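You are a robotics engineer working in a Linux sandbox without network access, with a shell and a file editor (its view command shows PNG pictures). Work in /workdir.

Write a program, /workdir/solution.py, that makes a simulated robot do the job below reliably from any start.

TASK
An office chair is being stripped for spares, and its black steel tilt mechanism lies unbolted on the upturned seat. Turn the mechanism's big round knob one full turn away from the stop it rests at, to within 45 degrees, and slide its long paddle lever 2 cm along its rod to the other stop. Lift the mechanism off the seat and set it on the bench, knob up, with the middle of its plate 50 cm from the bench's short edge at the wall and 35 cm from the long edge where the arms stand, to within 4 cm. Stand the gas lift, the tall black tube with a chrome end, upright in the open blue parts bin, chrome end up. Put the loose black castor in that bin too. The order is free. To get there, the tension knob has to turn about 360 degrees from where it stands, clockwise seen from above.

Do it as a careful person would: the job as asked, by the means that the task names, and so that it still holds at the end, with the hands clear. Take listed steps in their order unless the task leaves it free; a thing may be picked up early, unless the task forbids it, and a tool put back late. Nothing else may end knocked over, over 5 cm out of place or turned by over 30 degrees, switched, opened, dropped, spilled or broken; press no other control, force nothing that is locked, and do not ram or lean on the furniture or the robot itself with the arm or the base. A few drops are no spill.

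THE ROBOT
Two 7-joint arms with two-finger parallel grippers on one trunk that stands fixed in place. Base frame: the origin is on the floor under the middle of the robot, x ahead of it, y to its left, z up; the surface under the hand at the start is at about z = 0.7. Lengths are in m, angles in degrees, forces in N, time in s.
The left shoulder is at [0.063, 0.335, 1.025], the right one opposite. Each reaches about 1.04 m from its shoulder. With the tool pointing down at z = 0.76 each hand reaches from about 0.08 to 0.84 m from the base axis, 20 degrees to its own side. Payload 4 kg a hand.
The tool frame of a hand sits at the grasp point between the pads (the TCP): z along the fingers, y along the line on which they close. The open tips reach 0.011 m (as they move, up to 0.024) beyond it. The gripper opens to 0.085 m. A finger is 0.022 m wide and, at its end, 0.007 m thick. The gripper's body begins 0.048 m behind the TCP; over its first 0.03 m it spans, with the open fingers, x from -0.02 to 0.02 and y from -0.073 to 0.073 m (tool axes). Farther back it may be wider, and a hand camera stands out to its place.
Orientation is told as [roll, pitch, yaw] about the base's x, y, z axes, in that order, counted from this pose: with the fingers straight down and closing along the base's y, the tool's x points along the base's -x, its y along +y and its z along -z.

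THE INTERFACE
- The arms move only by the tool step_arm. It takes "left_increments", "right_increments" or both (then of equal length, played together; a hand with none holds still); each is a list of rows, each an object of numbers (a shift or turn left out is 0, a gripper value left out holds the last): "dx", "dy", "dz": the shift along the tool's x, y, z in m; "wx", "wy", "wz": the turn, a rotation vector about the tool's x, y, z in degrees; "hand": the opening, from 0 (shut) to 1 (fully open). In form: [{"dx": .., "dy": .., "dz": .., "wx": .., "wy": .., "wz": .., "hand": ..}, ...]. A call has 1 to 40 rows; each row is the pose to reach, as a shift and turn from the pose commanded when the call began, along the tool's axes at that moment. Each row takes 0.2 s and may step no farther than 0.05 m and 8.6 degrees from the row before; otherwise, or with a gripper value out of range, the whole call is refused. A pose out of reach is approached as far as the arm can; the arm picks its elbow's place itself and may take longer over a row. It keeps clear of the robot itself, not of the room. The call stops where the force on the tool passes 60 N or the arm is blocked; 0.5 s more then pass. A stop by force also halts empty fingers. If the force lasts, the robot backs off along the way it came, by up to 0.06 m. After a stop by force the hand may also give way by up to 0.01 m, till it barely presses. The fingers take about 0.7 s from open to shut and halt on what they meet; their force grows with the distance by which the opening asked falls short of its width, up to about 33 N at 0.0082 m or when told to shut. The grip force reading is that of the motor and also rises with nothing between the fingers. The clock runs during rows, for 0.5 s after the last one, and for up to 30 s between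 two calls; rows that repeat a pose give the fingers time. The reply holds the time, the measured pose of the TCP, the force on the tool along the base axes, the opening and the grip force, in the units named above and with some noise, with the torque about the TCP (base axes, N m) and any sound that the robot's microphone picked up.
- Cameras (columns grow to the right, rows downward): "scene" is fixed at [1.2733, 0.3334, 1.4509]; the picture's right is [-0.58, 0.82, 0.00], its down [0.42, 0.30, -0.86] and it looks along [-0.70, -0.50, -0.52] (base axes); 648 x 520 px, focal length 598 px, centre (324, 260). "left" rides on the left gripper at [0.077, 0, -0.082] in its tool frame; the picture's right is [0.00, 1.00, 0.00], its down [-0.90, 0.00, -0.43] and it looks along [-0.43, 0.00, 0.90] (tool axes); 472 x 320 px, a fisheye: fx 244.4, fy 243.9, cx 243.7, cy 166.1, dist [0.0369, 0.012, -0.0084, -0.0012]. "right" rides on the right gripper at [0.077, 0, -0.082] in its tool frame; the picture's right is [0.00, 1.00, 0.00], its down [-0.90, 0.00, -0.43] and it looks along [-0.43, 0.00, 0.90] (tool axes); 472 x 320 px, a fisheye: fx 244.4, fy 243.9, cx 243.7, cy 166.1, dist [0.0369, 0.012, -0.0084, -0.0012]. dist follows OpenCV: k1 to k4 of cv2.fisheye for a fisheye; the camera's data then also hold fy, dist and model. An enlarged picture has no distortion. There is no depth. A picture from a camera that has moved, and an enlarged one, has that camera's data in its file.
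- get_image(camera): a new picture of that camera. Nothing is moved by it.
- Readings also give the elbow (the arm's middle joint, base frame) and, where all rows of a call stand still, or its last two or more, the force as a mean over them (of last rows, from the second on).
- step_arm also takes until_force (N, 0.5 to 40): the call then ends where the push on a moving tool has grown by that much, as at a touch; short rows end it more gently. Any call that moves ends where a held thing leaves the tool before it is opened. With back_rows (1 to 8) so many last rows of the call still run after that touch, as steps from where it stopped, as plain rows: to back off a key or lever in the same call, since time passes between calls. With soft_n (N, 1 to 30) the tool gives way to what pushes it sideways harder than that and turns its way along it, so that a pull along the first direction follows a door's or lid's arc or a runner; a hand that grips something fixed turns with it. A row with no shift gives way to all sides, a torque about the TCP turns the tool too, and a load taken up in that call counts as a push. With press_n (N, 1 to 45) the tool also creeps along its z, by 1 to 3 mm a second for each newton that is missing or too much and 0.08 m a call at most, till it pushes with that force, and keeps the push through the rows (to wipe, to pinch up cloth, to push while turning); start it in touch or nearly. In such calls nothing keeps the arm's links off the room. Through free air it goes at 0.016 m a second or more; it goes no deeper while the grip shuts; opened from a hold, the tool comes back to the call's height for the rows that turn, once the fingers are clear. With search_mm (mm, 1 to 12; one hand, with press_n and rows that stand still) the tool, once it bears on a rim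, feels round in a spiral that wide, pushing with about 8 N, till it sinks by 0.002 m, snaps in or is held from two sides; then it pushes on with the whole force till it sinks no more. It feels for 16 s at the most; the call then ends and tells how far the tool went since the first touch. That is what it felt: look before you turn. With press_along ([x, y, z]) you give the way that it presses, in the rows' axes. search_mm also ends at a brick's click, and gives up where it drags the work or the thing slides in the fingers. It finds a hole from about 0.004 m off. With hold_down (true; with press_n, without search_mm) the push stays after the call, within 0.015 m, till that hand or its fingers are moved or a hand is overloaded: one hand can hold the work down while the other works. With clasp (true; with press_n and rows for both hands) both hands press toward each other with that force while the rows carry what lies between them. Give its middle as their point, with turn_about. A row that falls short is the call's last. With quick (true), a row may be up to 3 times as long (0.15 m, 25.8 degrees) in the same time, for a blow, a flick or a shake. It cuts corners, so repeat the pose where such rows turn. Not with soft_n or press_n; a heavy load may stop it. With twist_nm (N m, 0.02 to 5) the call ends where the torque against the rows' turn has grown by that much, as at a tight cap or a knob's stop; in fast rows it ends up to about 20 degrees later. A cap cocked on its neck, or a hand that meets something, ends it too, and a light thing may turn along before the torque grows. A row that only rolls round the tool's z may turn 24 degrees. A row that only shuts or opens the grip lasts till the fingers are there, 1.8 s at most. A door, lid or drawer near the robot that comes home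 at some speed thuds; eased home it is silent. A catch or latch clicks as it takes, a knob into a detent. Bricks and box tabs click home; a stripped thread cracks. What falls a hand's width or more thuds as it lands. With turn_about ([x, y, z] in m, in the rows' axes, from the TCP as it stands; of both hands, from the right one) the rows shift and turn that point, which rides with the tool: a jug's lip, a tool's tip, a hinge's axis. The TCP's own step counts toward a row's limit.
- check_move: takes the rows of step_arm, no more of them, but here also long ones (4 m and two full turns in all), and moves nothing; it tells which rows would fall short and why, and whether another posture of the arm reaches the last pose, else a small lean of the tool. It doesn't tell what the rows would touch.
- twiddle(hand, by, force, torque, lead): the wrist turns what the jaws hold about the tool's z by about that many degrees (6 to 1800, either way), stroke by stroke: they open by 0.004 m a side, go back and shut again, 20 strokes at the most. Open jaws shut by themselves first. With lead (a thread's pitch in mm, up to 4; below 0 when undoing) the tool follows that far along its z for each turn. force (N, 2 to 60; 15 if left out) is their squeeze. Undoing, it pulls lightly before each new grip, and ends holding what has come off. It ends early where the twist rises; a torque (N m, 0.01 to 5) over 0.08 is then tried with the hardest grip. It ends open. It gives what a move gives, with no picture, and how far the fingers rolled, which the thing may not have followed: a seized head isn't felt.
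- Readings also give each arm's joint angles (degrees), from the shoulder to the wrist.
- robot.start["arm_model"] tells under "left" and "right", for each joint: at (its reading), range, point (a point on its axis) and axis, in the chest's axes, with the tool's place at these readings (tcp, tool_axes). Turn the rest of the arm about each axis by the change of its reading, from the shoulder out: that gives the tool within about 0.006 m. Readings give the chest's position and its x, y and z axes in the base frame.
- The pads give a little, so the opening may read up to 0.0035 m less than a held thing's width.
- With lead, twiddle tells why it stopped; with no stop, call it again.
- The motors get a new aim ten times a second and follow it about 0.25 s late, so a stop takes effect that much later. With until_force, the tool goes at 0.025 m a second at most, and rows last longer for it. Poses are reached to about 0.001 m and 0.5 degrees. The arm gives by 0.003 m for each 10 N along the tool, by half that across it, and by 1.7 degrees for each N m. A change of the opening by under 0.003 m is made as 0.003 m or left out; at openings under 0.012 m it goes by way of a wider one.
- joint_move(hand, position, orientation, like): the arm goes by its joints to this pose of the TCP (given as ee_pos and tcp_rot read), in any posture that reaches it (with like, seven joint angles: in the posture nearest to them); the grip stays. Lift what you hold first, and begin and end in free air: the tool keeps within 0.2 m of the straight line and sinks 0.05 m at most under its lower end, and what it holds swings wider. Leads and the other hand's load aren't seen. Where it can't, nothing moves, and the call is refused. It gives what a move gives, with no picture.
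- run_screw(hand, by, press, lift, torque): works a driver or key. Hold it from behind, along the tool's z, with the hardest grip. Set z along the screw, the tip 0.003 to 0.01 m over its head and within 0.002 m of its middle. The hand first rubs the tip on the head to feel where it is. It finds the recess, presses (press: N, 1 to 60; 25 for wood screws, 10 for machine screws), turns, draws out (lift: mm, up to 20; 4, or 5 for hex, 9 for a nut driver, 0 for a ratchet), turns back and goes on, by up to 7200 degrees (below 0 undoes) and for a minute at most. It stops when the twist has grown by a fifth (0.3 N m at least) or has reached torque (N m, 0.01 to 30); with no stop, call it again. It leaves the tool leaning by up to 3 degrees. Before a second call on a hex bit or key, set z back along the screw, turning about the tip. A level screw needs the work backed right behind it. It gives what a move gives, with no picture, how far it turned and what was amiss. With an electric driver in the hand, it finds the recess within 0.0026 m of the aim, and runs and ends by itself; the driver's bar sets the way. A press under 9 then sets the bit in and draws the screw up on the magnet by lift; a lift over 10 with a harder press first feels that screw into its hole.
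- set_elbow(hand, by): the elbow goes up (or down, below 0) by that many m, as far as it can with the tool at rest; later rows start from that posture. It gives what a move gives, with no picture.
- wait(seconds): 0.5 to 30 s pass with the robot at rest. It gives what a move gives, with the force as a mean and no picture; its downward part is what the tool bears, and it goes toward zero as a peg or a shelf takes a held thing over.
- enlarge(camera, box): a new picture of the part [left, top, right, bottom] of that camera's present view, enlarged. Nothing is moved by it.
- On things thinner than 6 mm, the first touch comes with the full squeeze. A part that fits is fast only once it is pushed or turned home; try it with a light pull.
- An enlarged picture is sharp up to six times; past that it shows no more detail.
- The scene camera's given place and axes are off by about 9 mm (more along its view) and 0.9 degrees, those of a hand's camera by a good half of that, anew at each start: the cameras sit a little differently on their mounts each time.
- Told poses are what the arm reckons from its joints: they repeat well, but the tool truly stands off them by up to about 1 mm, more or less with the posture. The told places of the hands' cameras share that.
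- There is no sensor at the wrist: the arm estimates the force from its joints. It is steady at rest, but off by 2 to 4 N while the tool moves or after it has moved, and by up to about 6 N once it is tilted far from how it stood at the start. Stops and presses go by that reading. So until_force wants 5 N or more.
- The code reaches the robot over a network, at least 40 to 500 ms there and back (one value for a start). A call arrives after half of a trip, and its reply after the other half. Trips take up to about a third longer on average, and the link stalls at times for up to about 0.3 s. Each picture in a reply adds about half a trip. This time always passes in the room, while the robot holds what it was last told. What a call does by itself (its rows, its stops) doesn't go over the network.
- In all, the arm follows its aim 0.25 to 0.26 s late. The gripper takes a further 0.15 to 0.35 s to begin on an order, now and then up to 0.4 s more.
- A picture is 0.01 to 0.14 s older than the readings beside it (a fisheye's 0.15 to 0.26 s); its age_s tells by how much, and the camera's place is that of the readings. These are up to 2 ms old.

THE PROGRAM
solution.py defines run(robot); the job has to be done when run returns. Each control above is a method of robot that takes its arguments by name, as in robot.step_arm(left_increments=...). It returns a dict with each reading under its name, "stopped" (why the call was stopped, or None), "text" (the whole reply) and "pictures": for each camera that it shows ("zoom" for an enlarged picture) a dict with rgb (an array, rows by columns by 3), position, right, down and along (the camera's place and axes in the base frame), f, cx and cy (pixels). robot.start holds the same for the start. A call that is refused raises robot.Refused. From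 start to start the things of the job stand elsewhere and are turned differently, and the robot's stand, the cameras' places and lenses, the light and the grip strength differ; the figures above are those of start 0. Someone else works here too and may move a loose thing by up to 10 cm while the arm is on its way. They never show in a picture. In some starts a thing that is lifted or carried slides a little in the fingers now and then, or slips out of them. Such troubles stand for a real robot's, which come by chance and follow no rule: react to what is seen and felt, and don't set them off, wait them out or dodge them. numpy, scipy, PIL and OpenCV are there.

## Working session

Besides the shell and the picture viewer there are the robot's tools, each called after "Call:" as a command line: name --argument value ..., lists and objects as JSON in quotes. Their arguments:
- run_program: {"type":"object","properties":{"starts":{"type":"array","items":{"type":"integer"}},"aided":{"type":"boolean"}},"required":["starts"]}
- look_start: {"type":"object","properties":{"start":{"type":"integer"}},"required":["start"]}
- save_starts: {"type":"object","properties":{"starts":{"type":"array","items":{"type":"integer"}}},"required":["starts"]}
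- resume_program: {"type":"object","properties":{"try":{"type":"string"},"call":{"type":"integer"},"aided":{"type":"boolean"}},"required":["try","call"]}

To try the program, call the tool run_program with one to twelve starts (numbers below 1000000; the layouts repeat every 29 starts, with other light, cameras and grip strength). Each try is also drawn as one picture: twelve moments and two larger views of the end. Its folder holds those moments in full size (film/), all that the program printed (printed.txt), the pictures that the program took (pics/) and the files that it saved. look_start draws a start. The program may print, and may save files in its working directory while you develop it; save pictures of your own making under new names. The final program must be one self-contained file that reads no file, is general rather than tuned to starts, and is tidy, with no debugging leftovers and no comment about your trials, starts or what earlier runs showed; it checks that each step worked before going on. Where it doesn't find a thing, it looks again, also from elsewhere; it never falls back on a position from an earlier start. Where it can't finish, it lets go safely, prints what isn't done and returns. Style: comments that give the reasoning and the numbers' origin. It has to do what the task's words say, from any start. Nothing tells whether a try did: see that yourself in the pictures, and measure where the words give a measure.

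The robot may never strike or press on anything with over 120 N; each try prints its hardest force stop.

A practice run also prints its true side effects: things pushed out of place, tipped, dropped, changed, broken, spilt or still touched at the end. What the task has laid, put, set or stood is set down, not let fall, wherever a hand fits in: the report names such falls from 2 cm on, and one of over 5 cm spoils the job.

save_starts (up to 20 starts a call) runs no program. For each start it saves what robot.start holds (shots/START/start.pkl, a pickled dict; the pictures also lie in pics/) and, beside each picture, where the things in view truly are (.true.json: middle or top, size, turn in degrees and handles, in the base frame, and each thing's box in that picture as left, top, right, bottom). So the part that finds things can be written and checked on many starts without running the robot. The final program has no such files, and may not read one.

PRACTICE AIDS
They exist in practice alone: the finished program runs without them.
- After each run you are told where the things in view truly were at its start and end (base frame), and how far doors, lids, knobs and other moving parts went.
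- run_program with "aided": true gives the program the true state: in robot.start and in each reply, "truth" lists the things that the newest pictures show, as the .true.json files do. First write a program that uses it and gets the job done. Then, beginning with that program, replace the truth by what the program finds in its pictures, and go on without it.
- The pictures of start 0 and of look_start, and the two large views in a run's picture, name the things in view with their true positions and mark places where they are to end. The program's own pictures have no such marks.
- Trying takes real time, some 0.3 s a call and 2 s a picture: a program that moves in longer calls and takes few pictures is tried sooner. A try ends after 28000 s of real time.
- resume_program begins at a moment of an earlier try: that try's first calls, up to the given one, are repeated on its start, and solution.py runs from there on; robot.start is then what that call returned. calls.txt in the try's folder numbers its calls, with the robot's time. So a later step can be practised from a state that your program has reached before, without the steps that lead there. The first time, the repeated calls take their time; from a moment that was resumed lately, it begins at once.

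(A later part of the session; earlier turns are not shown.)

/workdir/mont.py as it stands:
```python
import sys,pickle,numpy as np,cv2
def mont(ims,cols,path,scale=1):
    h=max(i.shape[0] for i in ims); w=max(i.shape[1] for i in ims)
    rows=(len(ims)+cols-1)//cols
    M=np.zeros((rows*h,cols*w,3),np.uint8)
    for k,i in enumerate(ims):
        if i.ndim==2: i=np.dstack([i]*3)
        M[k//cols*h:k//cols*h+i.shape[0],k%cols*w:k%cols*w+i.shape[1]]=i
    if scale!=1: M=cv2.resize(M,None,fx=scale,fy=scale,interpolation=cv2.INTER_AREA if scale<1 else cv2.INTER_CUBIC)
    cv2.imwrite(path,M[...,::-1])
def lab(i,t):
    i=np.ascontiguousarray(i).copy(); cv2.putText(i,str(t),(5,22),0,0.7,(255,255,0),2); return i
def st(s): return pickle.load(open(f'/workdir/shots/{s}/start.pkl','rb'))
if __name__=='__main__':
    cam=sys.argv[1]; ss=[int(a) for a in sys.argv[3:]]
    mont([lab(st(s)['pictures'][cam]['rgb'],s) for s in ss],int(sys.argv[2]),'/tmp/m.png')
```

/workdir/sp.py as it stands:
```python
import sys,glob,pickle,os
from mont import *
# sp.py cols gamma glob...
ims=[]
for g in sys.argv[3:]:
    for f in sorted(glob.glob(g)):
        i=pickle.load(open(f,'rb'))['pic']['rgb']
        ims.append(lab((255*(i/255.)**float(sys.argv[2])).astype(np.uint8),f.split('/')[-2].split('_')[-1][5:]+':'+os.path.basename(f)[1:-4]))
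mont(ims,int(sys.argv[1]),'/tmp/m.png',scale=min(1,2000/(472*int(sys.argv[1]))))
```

View /tmp/m.png

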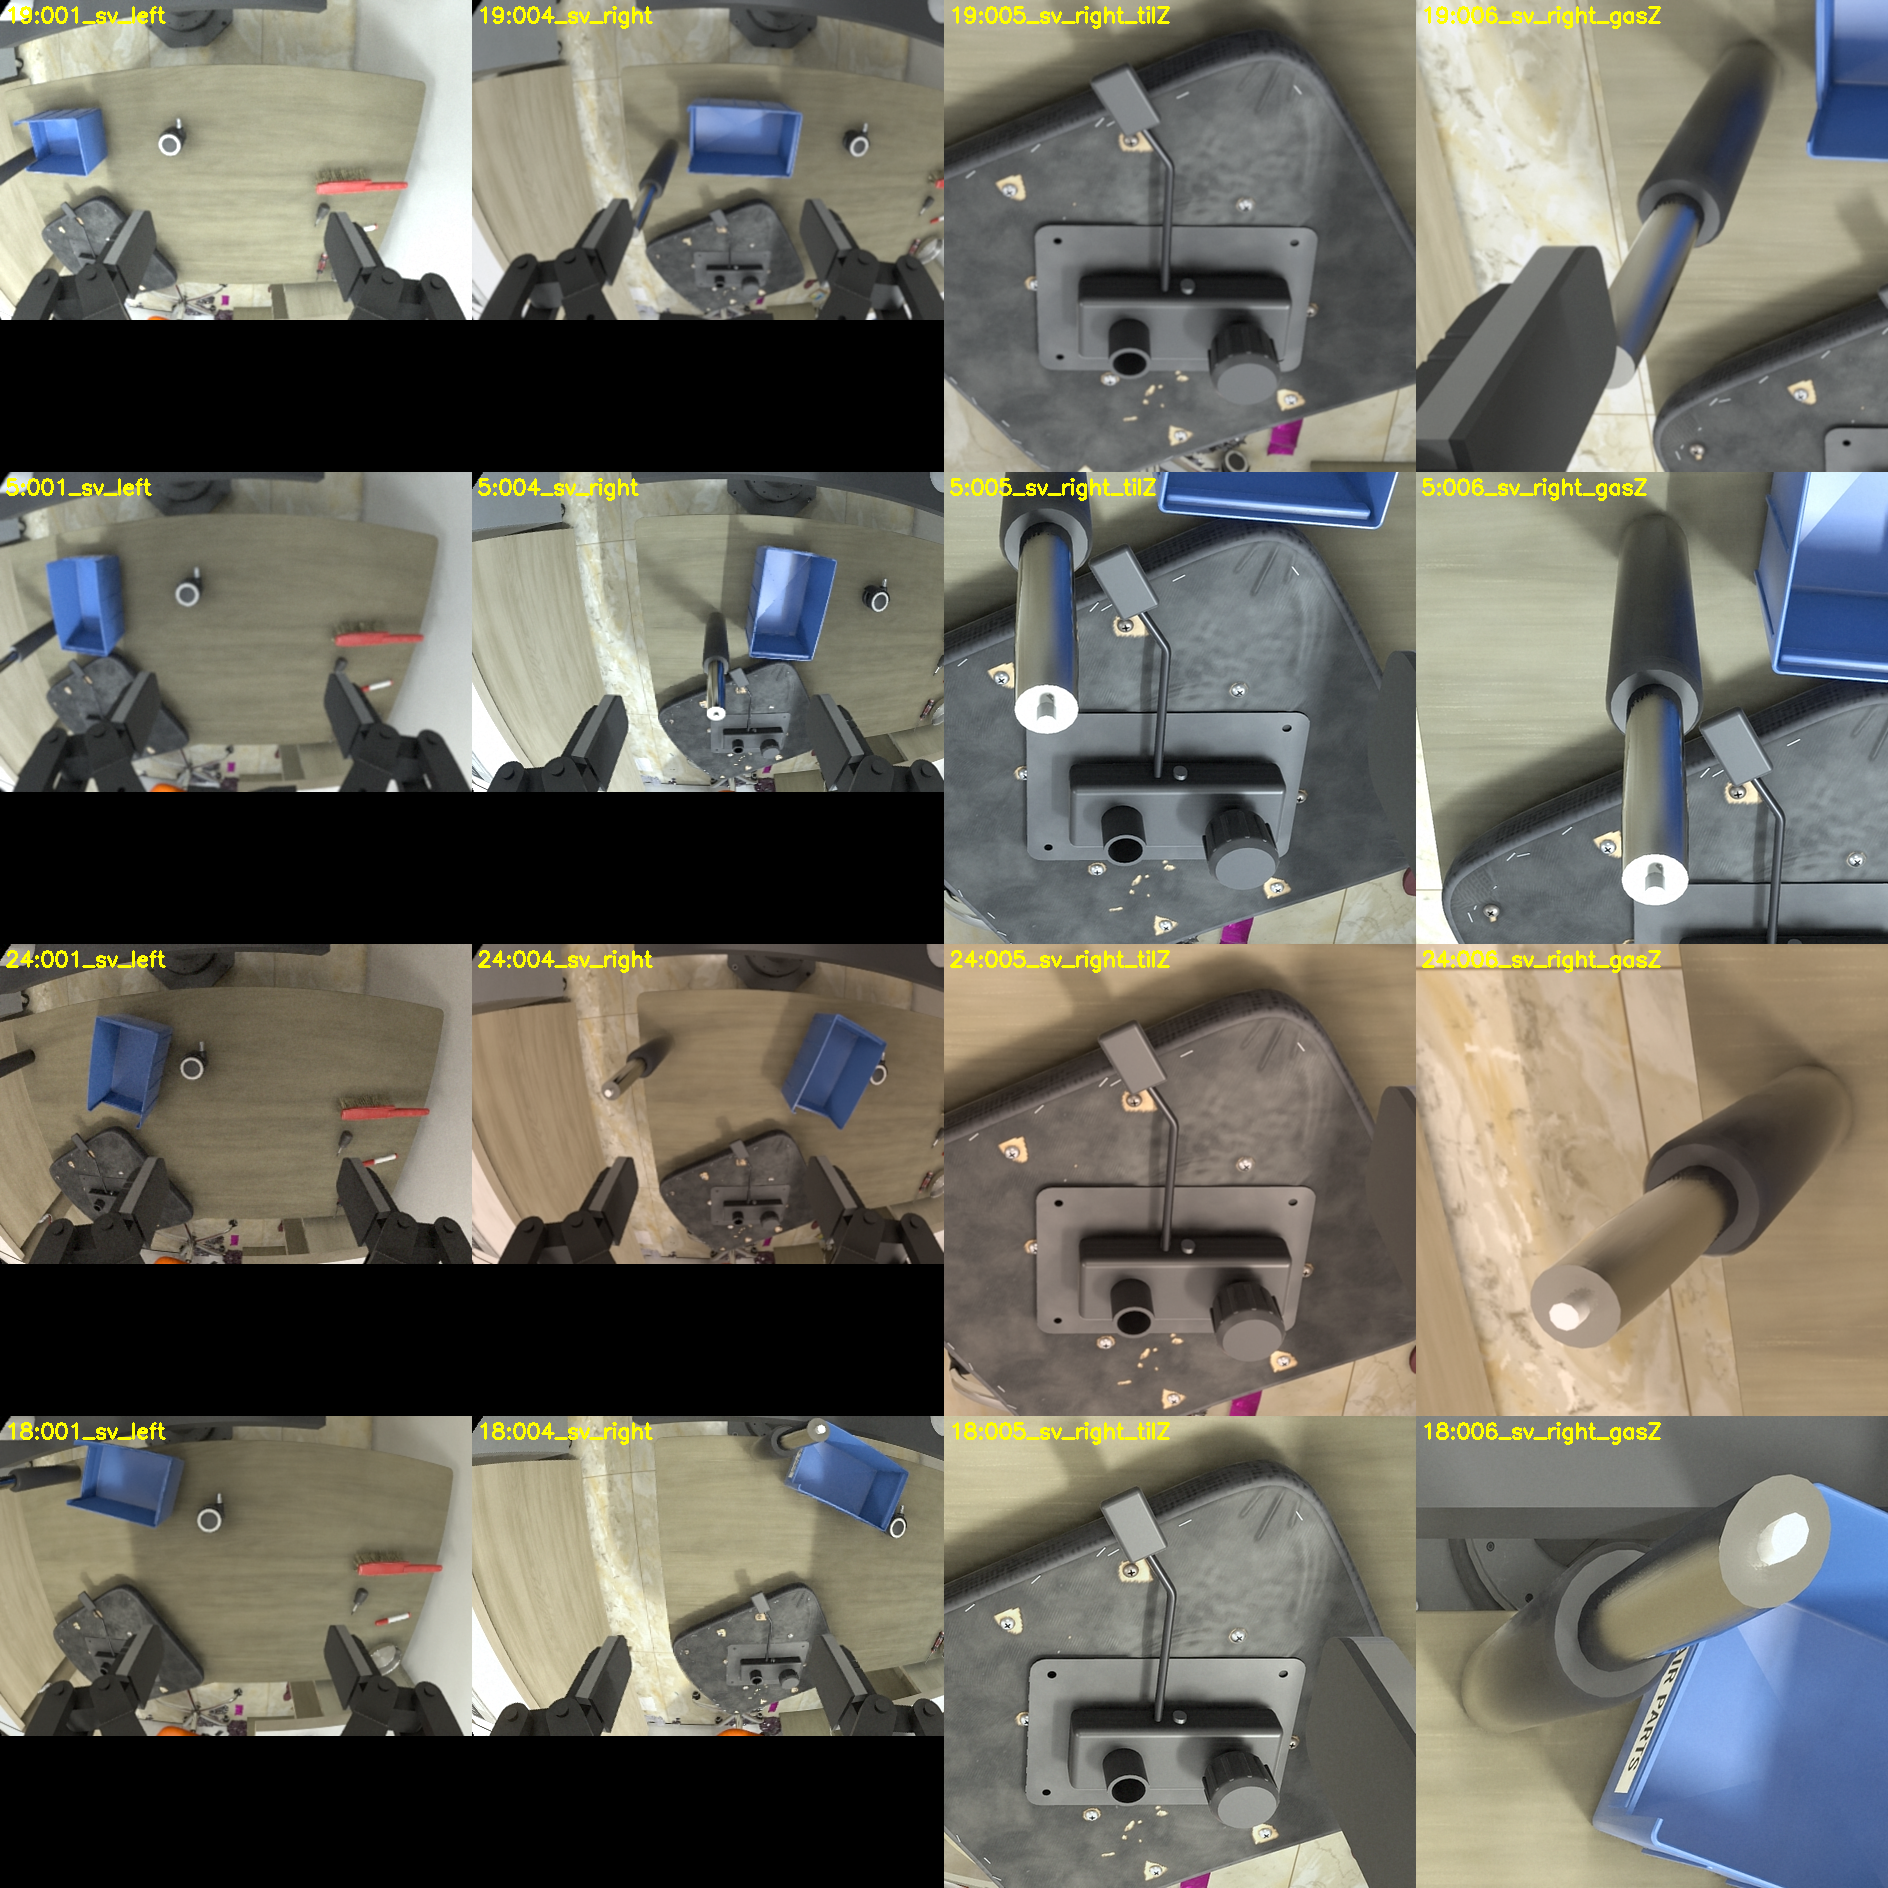

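```bash
cd /workdir; python3 sp.py 4 0.8 'runs/012_start24/p*cl_*' 'runs/012_start5/p*cl_[tgb]*' 'runs/012_start19/p*cl_[t]*'
```

```text
(no output)
```

View /tmp/m.png

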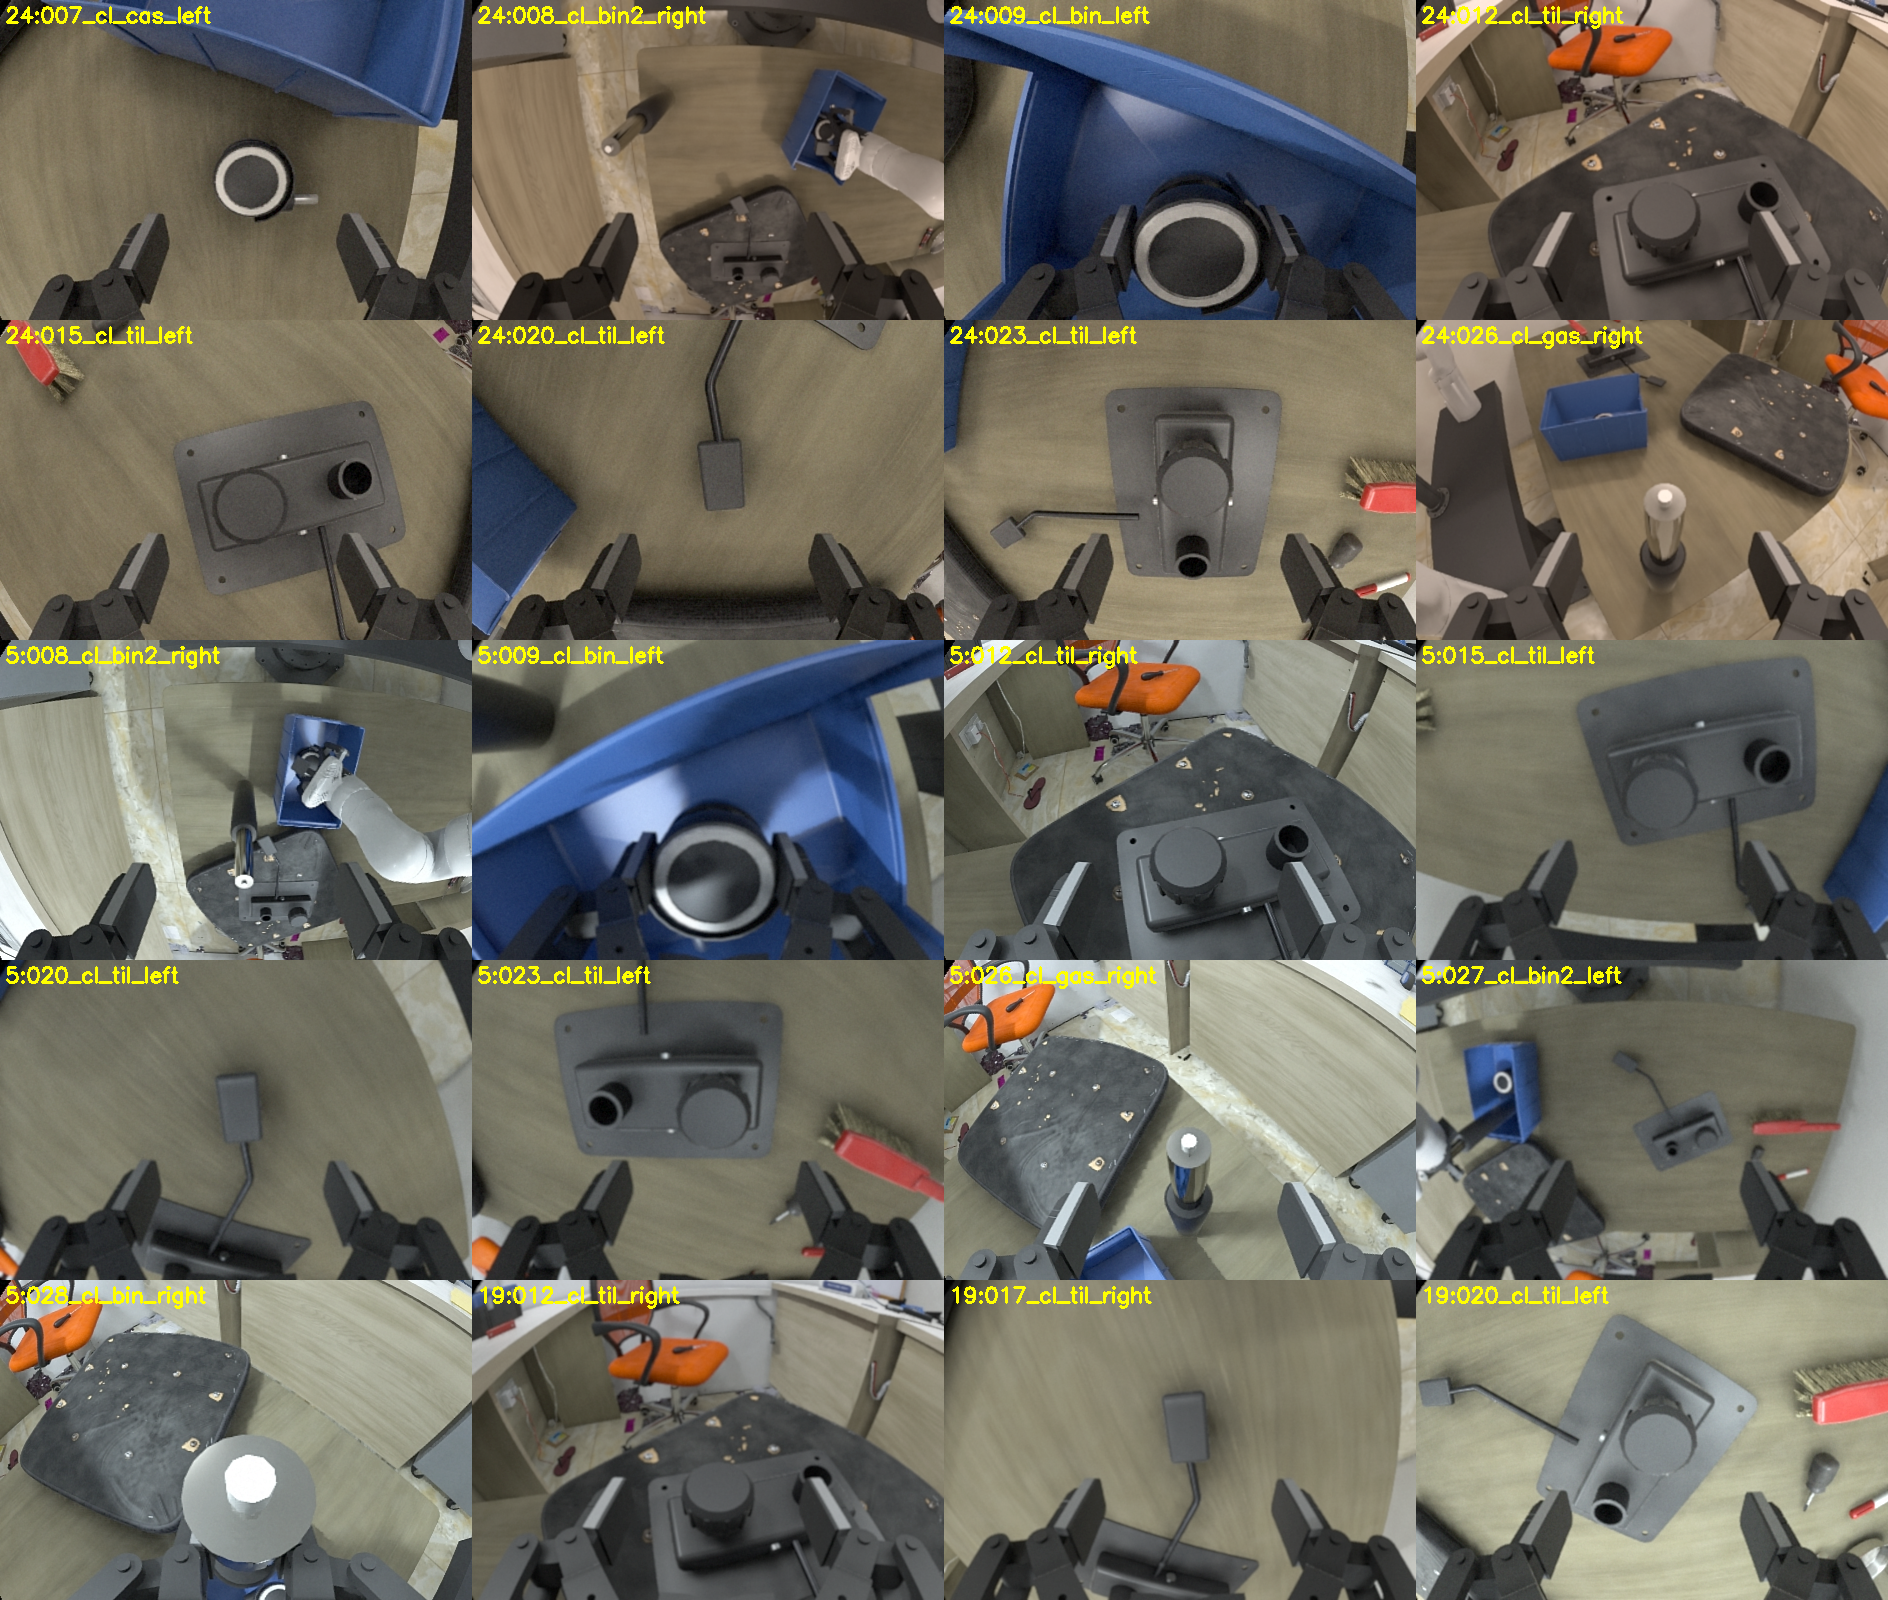

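```bash
cd /workdir; ls; cat build.sh; wc -l parts/* dev/*
```

```text
__pycache__
build.sh
dev
mont.py
parts
pics
pr.sh
runs
shots
showp.py
solution.py
sp.py
start0
tab.py
#!/bin/bash
cd /workdir
case $1 in
truth) cat parts/p1_geom.py parts/p2_parts.py parts/p3_arm.py dev/truth_eyes.py dev/fake_eyes.py parts/p5_job.py > solution.py;;
watch) cat parts/p1_geom.py parts/p2_parts.py parts/p3_arm.py parts/p4_eyes.py parts/p5_job.py dev/truth_eyes.py dev/watch.py > solution.py;;
final) cat parts/p1_geom.py parts/p2_parts.py parts/p3_arm.py parts/p4_eyes.py parts/p5_job.py > solution.py;;
esac
python3 -m py_compile solution.py
  130 parts/p1_geom.py
   43 parts/p2_parts.py
  347 parts/p3_arm.py
  395 parts/p5_job.py
   29 dev/arm.py
   28 dev/arm_.py
   27 dev/cam.py
   26 dev/e1.py
   34 dev/e2.py
   26 dev/e3.py
   32 dev/e4.py
   33 dev/e5.py
   26 dev/e6.py
   44 dev/fake_eyes.py
   47 dev/lib0.py
   71 dev/lib1.py
   70 dev/mock.py
   15 dev/rect.py
   22 dev/t1.py
   49 dev/truth_eyes.py
 1494 total
```

```bash
cd /workdir; cat parts/p1_geom.py parts/p2_parts.py
```

```text
"""Strip an office chair for spares with two arms.

Order of work: castor into the bin, tilt mechanism onto the bench, lever, knob, gas lift into
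the bin.  The gas lift goes last because, once it stands in the bin, it is in the way of the
hand that brings the castor and of the arm that swings the mechanism across.

Lengths are in m, angles in degrees, forces in N; places are in the robot's base frame.
"""
from collections import namedtuple
from functools import partial

import cv2
import numpy as np
from scipy import ndimage, optimize
from scipy.spatial import distance
from scipy.spatial.transform import Rotation


class Trouble(Exception):
    """A step did not work; the caller looks again and has another go."""


# ------------------------------------------------------------------------------- geometry

UP = np.array([0.0, 0.0, 1.0])
TOOL_AT_ZERO = np.diag([-1.0, 1.0, -1.0])      # the tool's axes at roll = pitch = yaw = 0


def plane_turn(angle, i, j):
    """Rotation matrices (any leading shape) that turn axis i toward axis j."""
    a = np.radians(np.asarray(angle, float))
    R = np.zeros(a.shape + (3, 3)) + np.eye(3)
    R[..., i, i] = R[..., j, j] = np.cos(a)
    R[..., j, i] = np.sin(a)
    R[..., i, j] = -np.sin(a)
    return R


def rot_z(angle):
    return plane_turn(angle, 0, 1)


def rot_y(angle):
    return plane_turn(angle, 2, 0)


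def wrap(angle, period=360.0):
    return (angle + period / 2) % period - period / 2


def bearing(v):
    v = np.asarray(v)
    return np.degrees(np.arctan2(v[..., 1], v[..., 0]))


def toward(angle):
    return rot_z(angle)[..., 0]


def unit(v):
    return v / np.linalg.norm(v, axis=-1, keepdims=True)


def apart(a, b):
    """Distance between two places, seen from above."""
    return np.hypot(a[0] - b[0], a[1] - b[1])


def at_height(p, z):
    return np.array([p[0], p[1], z])


def aim(heading, tilt=0.0):
    """Tool axes with the fingers leaning `tilt` from straight down toward `heading`.

    The jaws close level and across the heading; the camera is on the heading's side, which is
    on top when the tool leans.
    """
    return rot_z(heading) @ rot_y(-tilt) @ rot_z(180) @ TOOL_AT_ZERO


class Pose(namedtuple("Pose", "p R")):
    """A place with axes."""

    def __call__(self, local):
        return np.asarray(local, float) @ self.R.T + self.p

    def local(self, points):
        return (np.asarray(points, float) - self.p) @ self.R

    def then(self, other):
        """The pose that is `other` in this one's axes."""
        return Pose(self(other.p), self.R @ other.R)

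    def inverse(self):
        return Pose(-self.p @ self.R, self.R.T)

    def shifted(self, by):
        return Pose(self.p + by, self.R)

    def nudged(self, step):
        """Shifted by step[:3] and turned by the rotation vector step[3:] (base axes, rad)."""
        return Pose(self.p + step[:3], Rotation.from_rotvec(step[3:]).as_matrix() @ self.R)

    @property
    def yaw(self):
        return bearing(self.R[:, 0])

    @property
    def tilt(self):
        return np.degrees(np.arccos(np.clip(self.R[2, 2], -1, 1)))


def level(p, yaw=0.0):
    return Pose(np.asarray(p, float), rot_z(yaw))


def tipped(pivot, direction, angle):
    """The pose that leans by `angle` about a point, the side toward `direction` going down."""
    R = rot_z(direction) @ rot_y(angle) @ rot_z(-direction)
    return Pose(pivot - R @ pivot, R)


class Block(namedtuple("Block", "pose half top")):
    """An obstacle: an upright box of half-sizes `half` that reaches up to the height `top`."""

    def distance(self, points):
        aside = np.abs(self.pose.local(points)[..., :2]) - self.half
        out = np.concatenate([aside, points[..., 2:] - self.top], axis=-1)
        return np.linalg.norm(np.maximum(out, 0), axis=-1) + np.minimum(out.max(-1), 0)


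# ------------------------------------------------------------------------------- the parts

BENCH = 0.70                # height of the bench top

# Each part has its own axes, with the origin under its middle and z up.
#   balls:  x, y, z, radius; they cover what may hit something while the part is carried
#   blocks: x, y, half x, half y, top; they cover it where it stands
Part = namedtuple("Part", "name weight centre balls blocks")

# The mechanism's y points from its socket to its knob; its lever sticks out toward -x.
KNOB = np.array([0.0, 0.055, 0.064])
PADDLE = np.array([-0.232, -0.045, 0.02])
LEVER_TRAVEL = 0.02
MECHANISM = Part(
    "tilt mechanism", 14.0, np.array([-0.015, 0.005, 0.018]),
    np.array([[x, y, 0.0, 0.012] for x in (-0.08, 0, 0.08) for y in (-0.113, -0.04, 0.04, 0.113)]
             + [[x, y, 0.02, 0.02] for x, y in ((-0.13, -0.02), (-0.18, -0.025), (-0.22, -0.04), (-0.26, -0.053))]),
    [(0, 0, 0.087, 0.12, 0.004), (0, 0, 0.04, 0.09, 0.035), (0, 0.055, 0.028, 0.028, 0.085),
     (0, -0.037, 0.018, 0.018, 0.066), (-0.16, -0.04, 0.125, 0.03, 0.028)])

# The bin's x points to its low front.
BIN_FLOOR, BIN_RIM = 0.005, 0.125
BIN = Part("bin", 0.0, np.zeros(3), np.zeros((0, 4)),
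           [(0, 0.072, 0.1175, 0.003, 0.125), (0, -0.072, 0.1175, 0.003, 0.125),
            (-0.1135, 0, 0.004, 0.075, 0.125), (0.107, 0, 0.01, 0.075, 0.068)])

# The castor lies on the side of a wheel, with the axle on z and the stem along x.
CASTOR_TOP = 0.054
CASTOR = Part("castor", 1.0, np.array([0.005, 0.0, 0.027]),
              np.array([[0.002, -0.002, 0.027, 0.033], [0.026, -0.022, 0.027, 0.011], [0.05, -0.022, 0.027, 0.007]]),
              [(0.002, -0.002, 0.031, 0.031, CASTOR_TOP), (0.04, -0.022, 0.016, 0.008, 0.036)])

GAS_LIFT_TOP = 0.345
GAS_LIFT = Part("gas lift", 10.0, np.array([0.0, 0.0, 0.15]),
                np.array([[0, 0, z, 0.025] for z in np.linspace(0.015, 0.215, 6)]),
                [(0, 0, 0.024, 0.024, 0.23), (0, 0, 0.013, 0.013, 0.35)])


def blocks_of(part, pose):
    return [Block(level(pose([x, y, 0]), pose.yaw), np.array([half_x, half_y]), pose.p[2] + top)
            for x, y, half_x, half_y, top in part.blocks]
```

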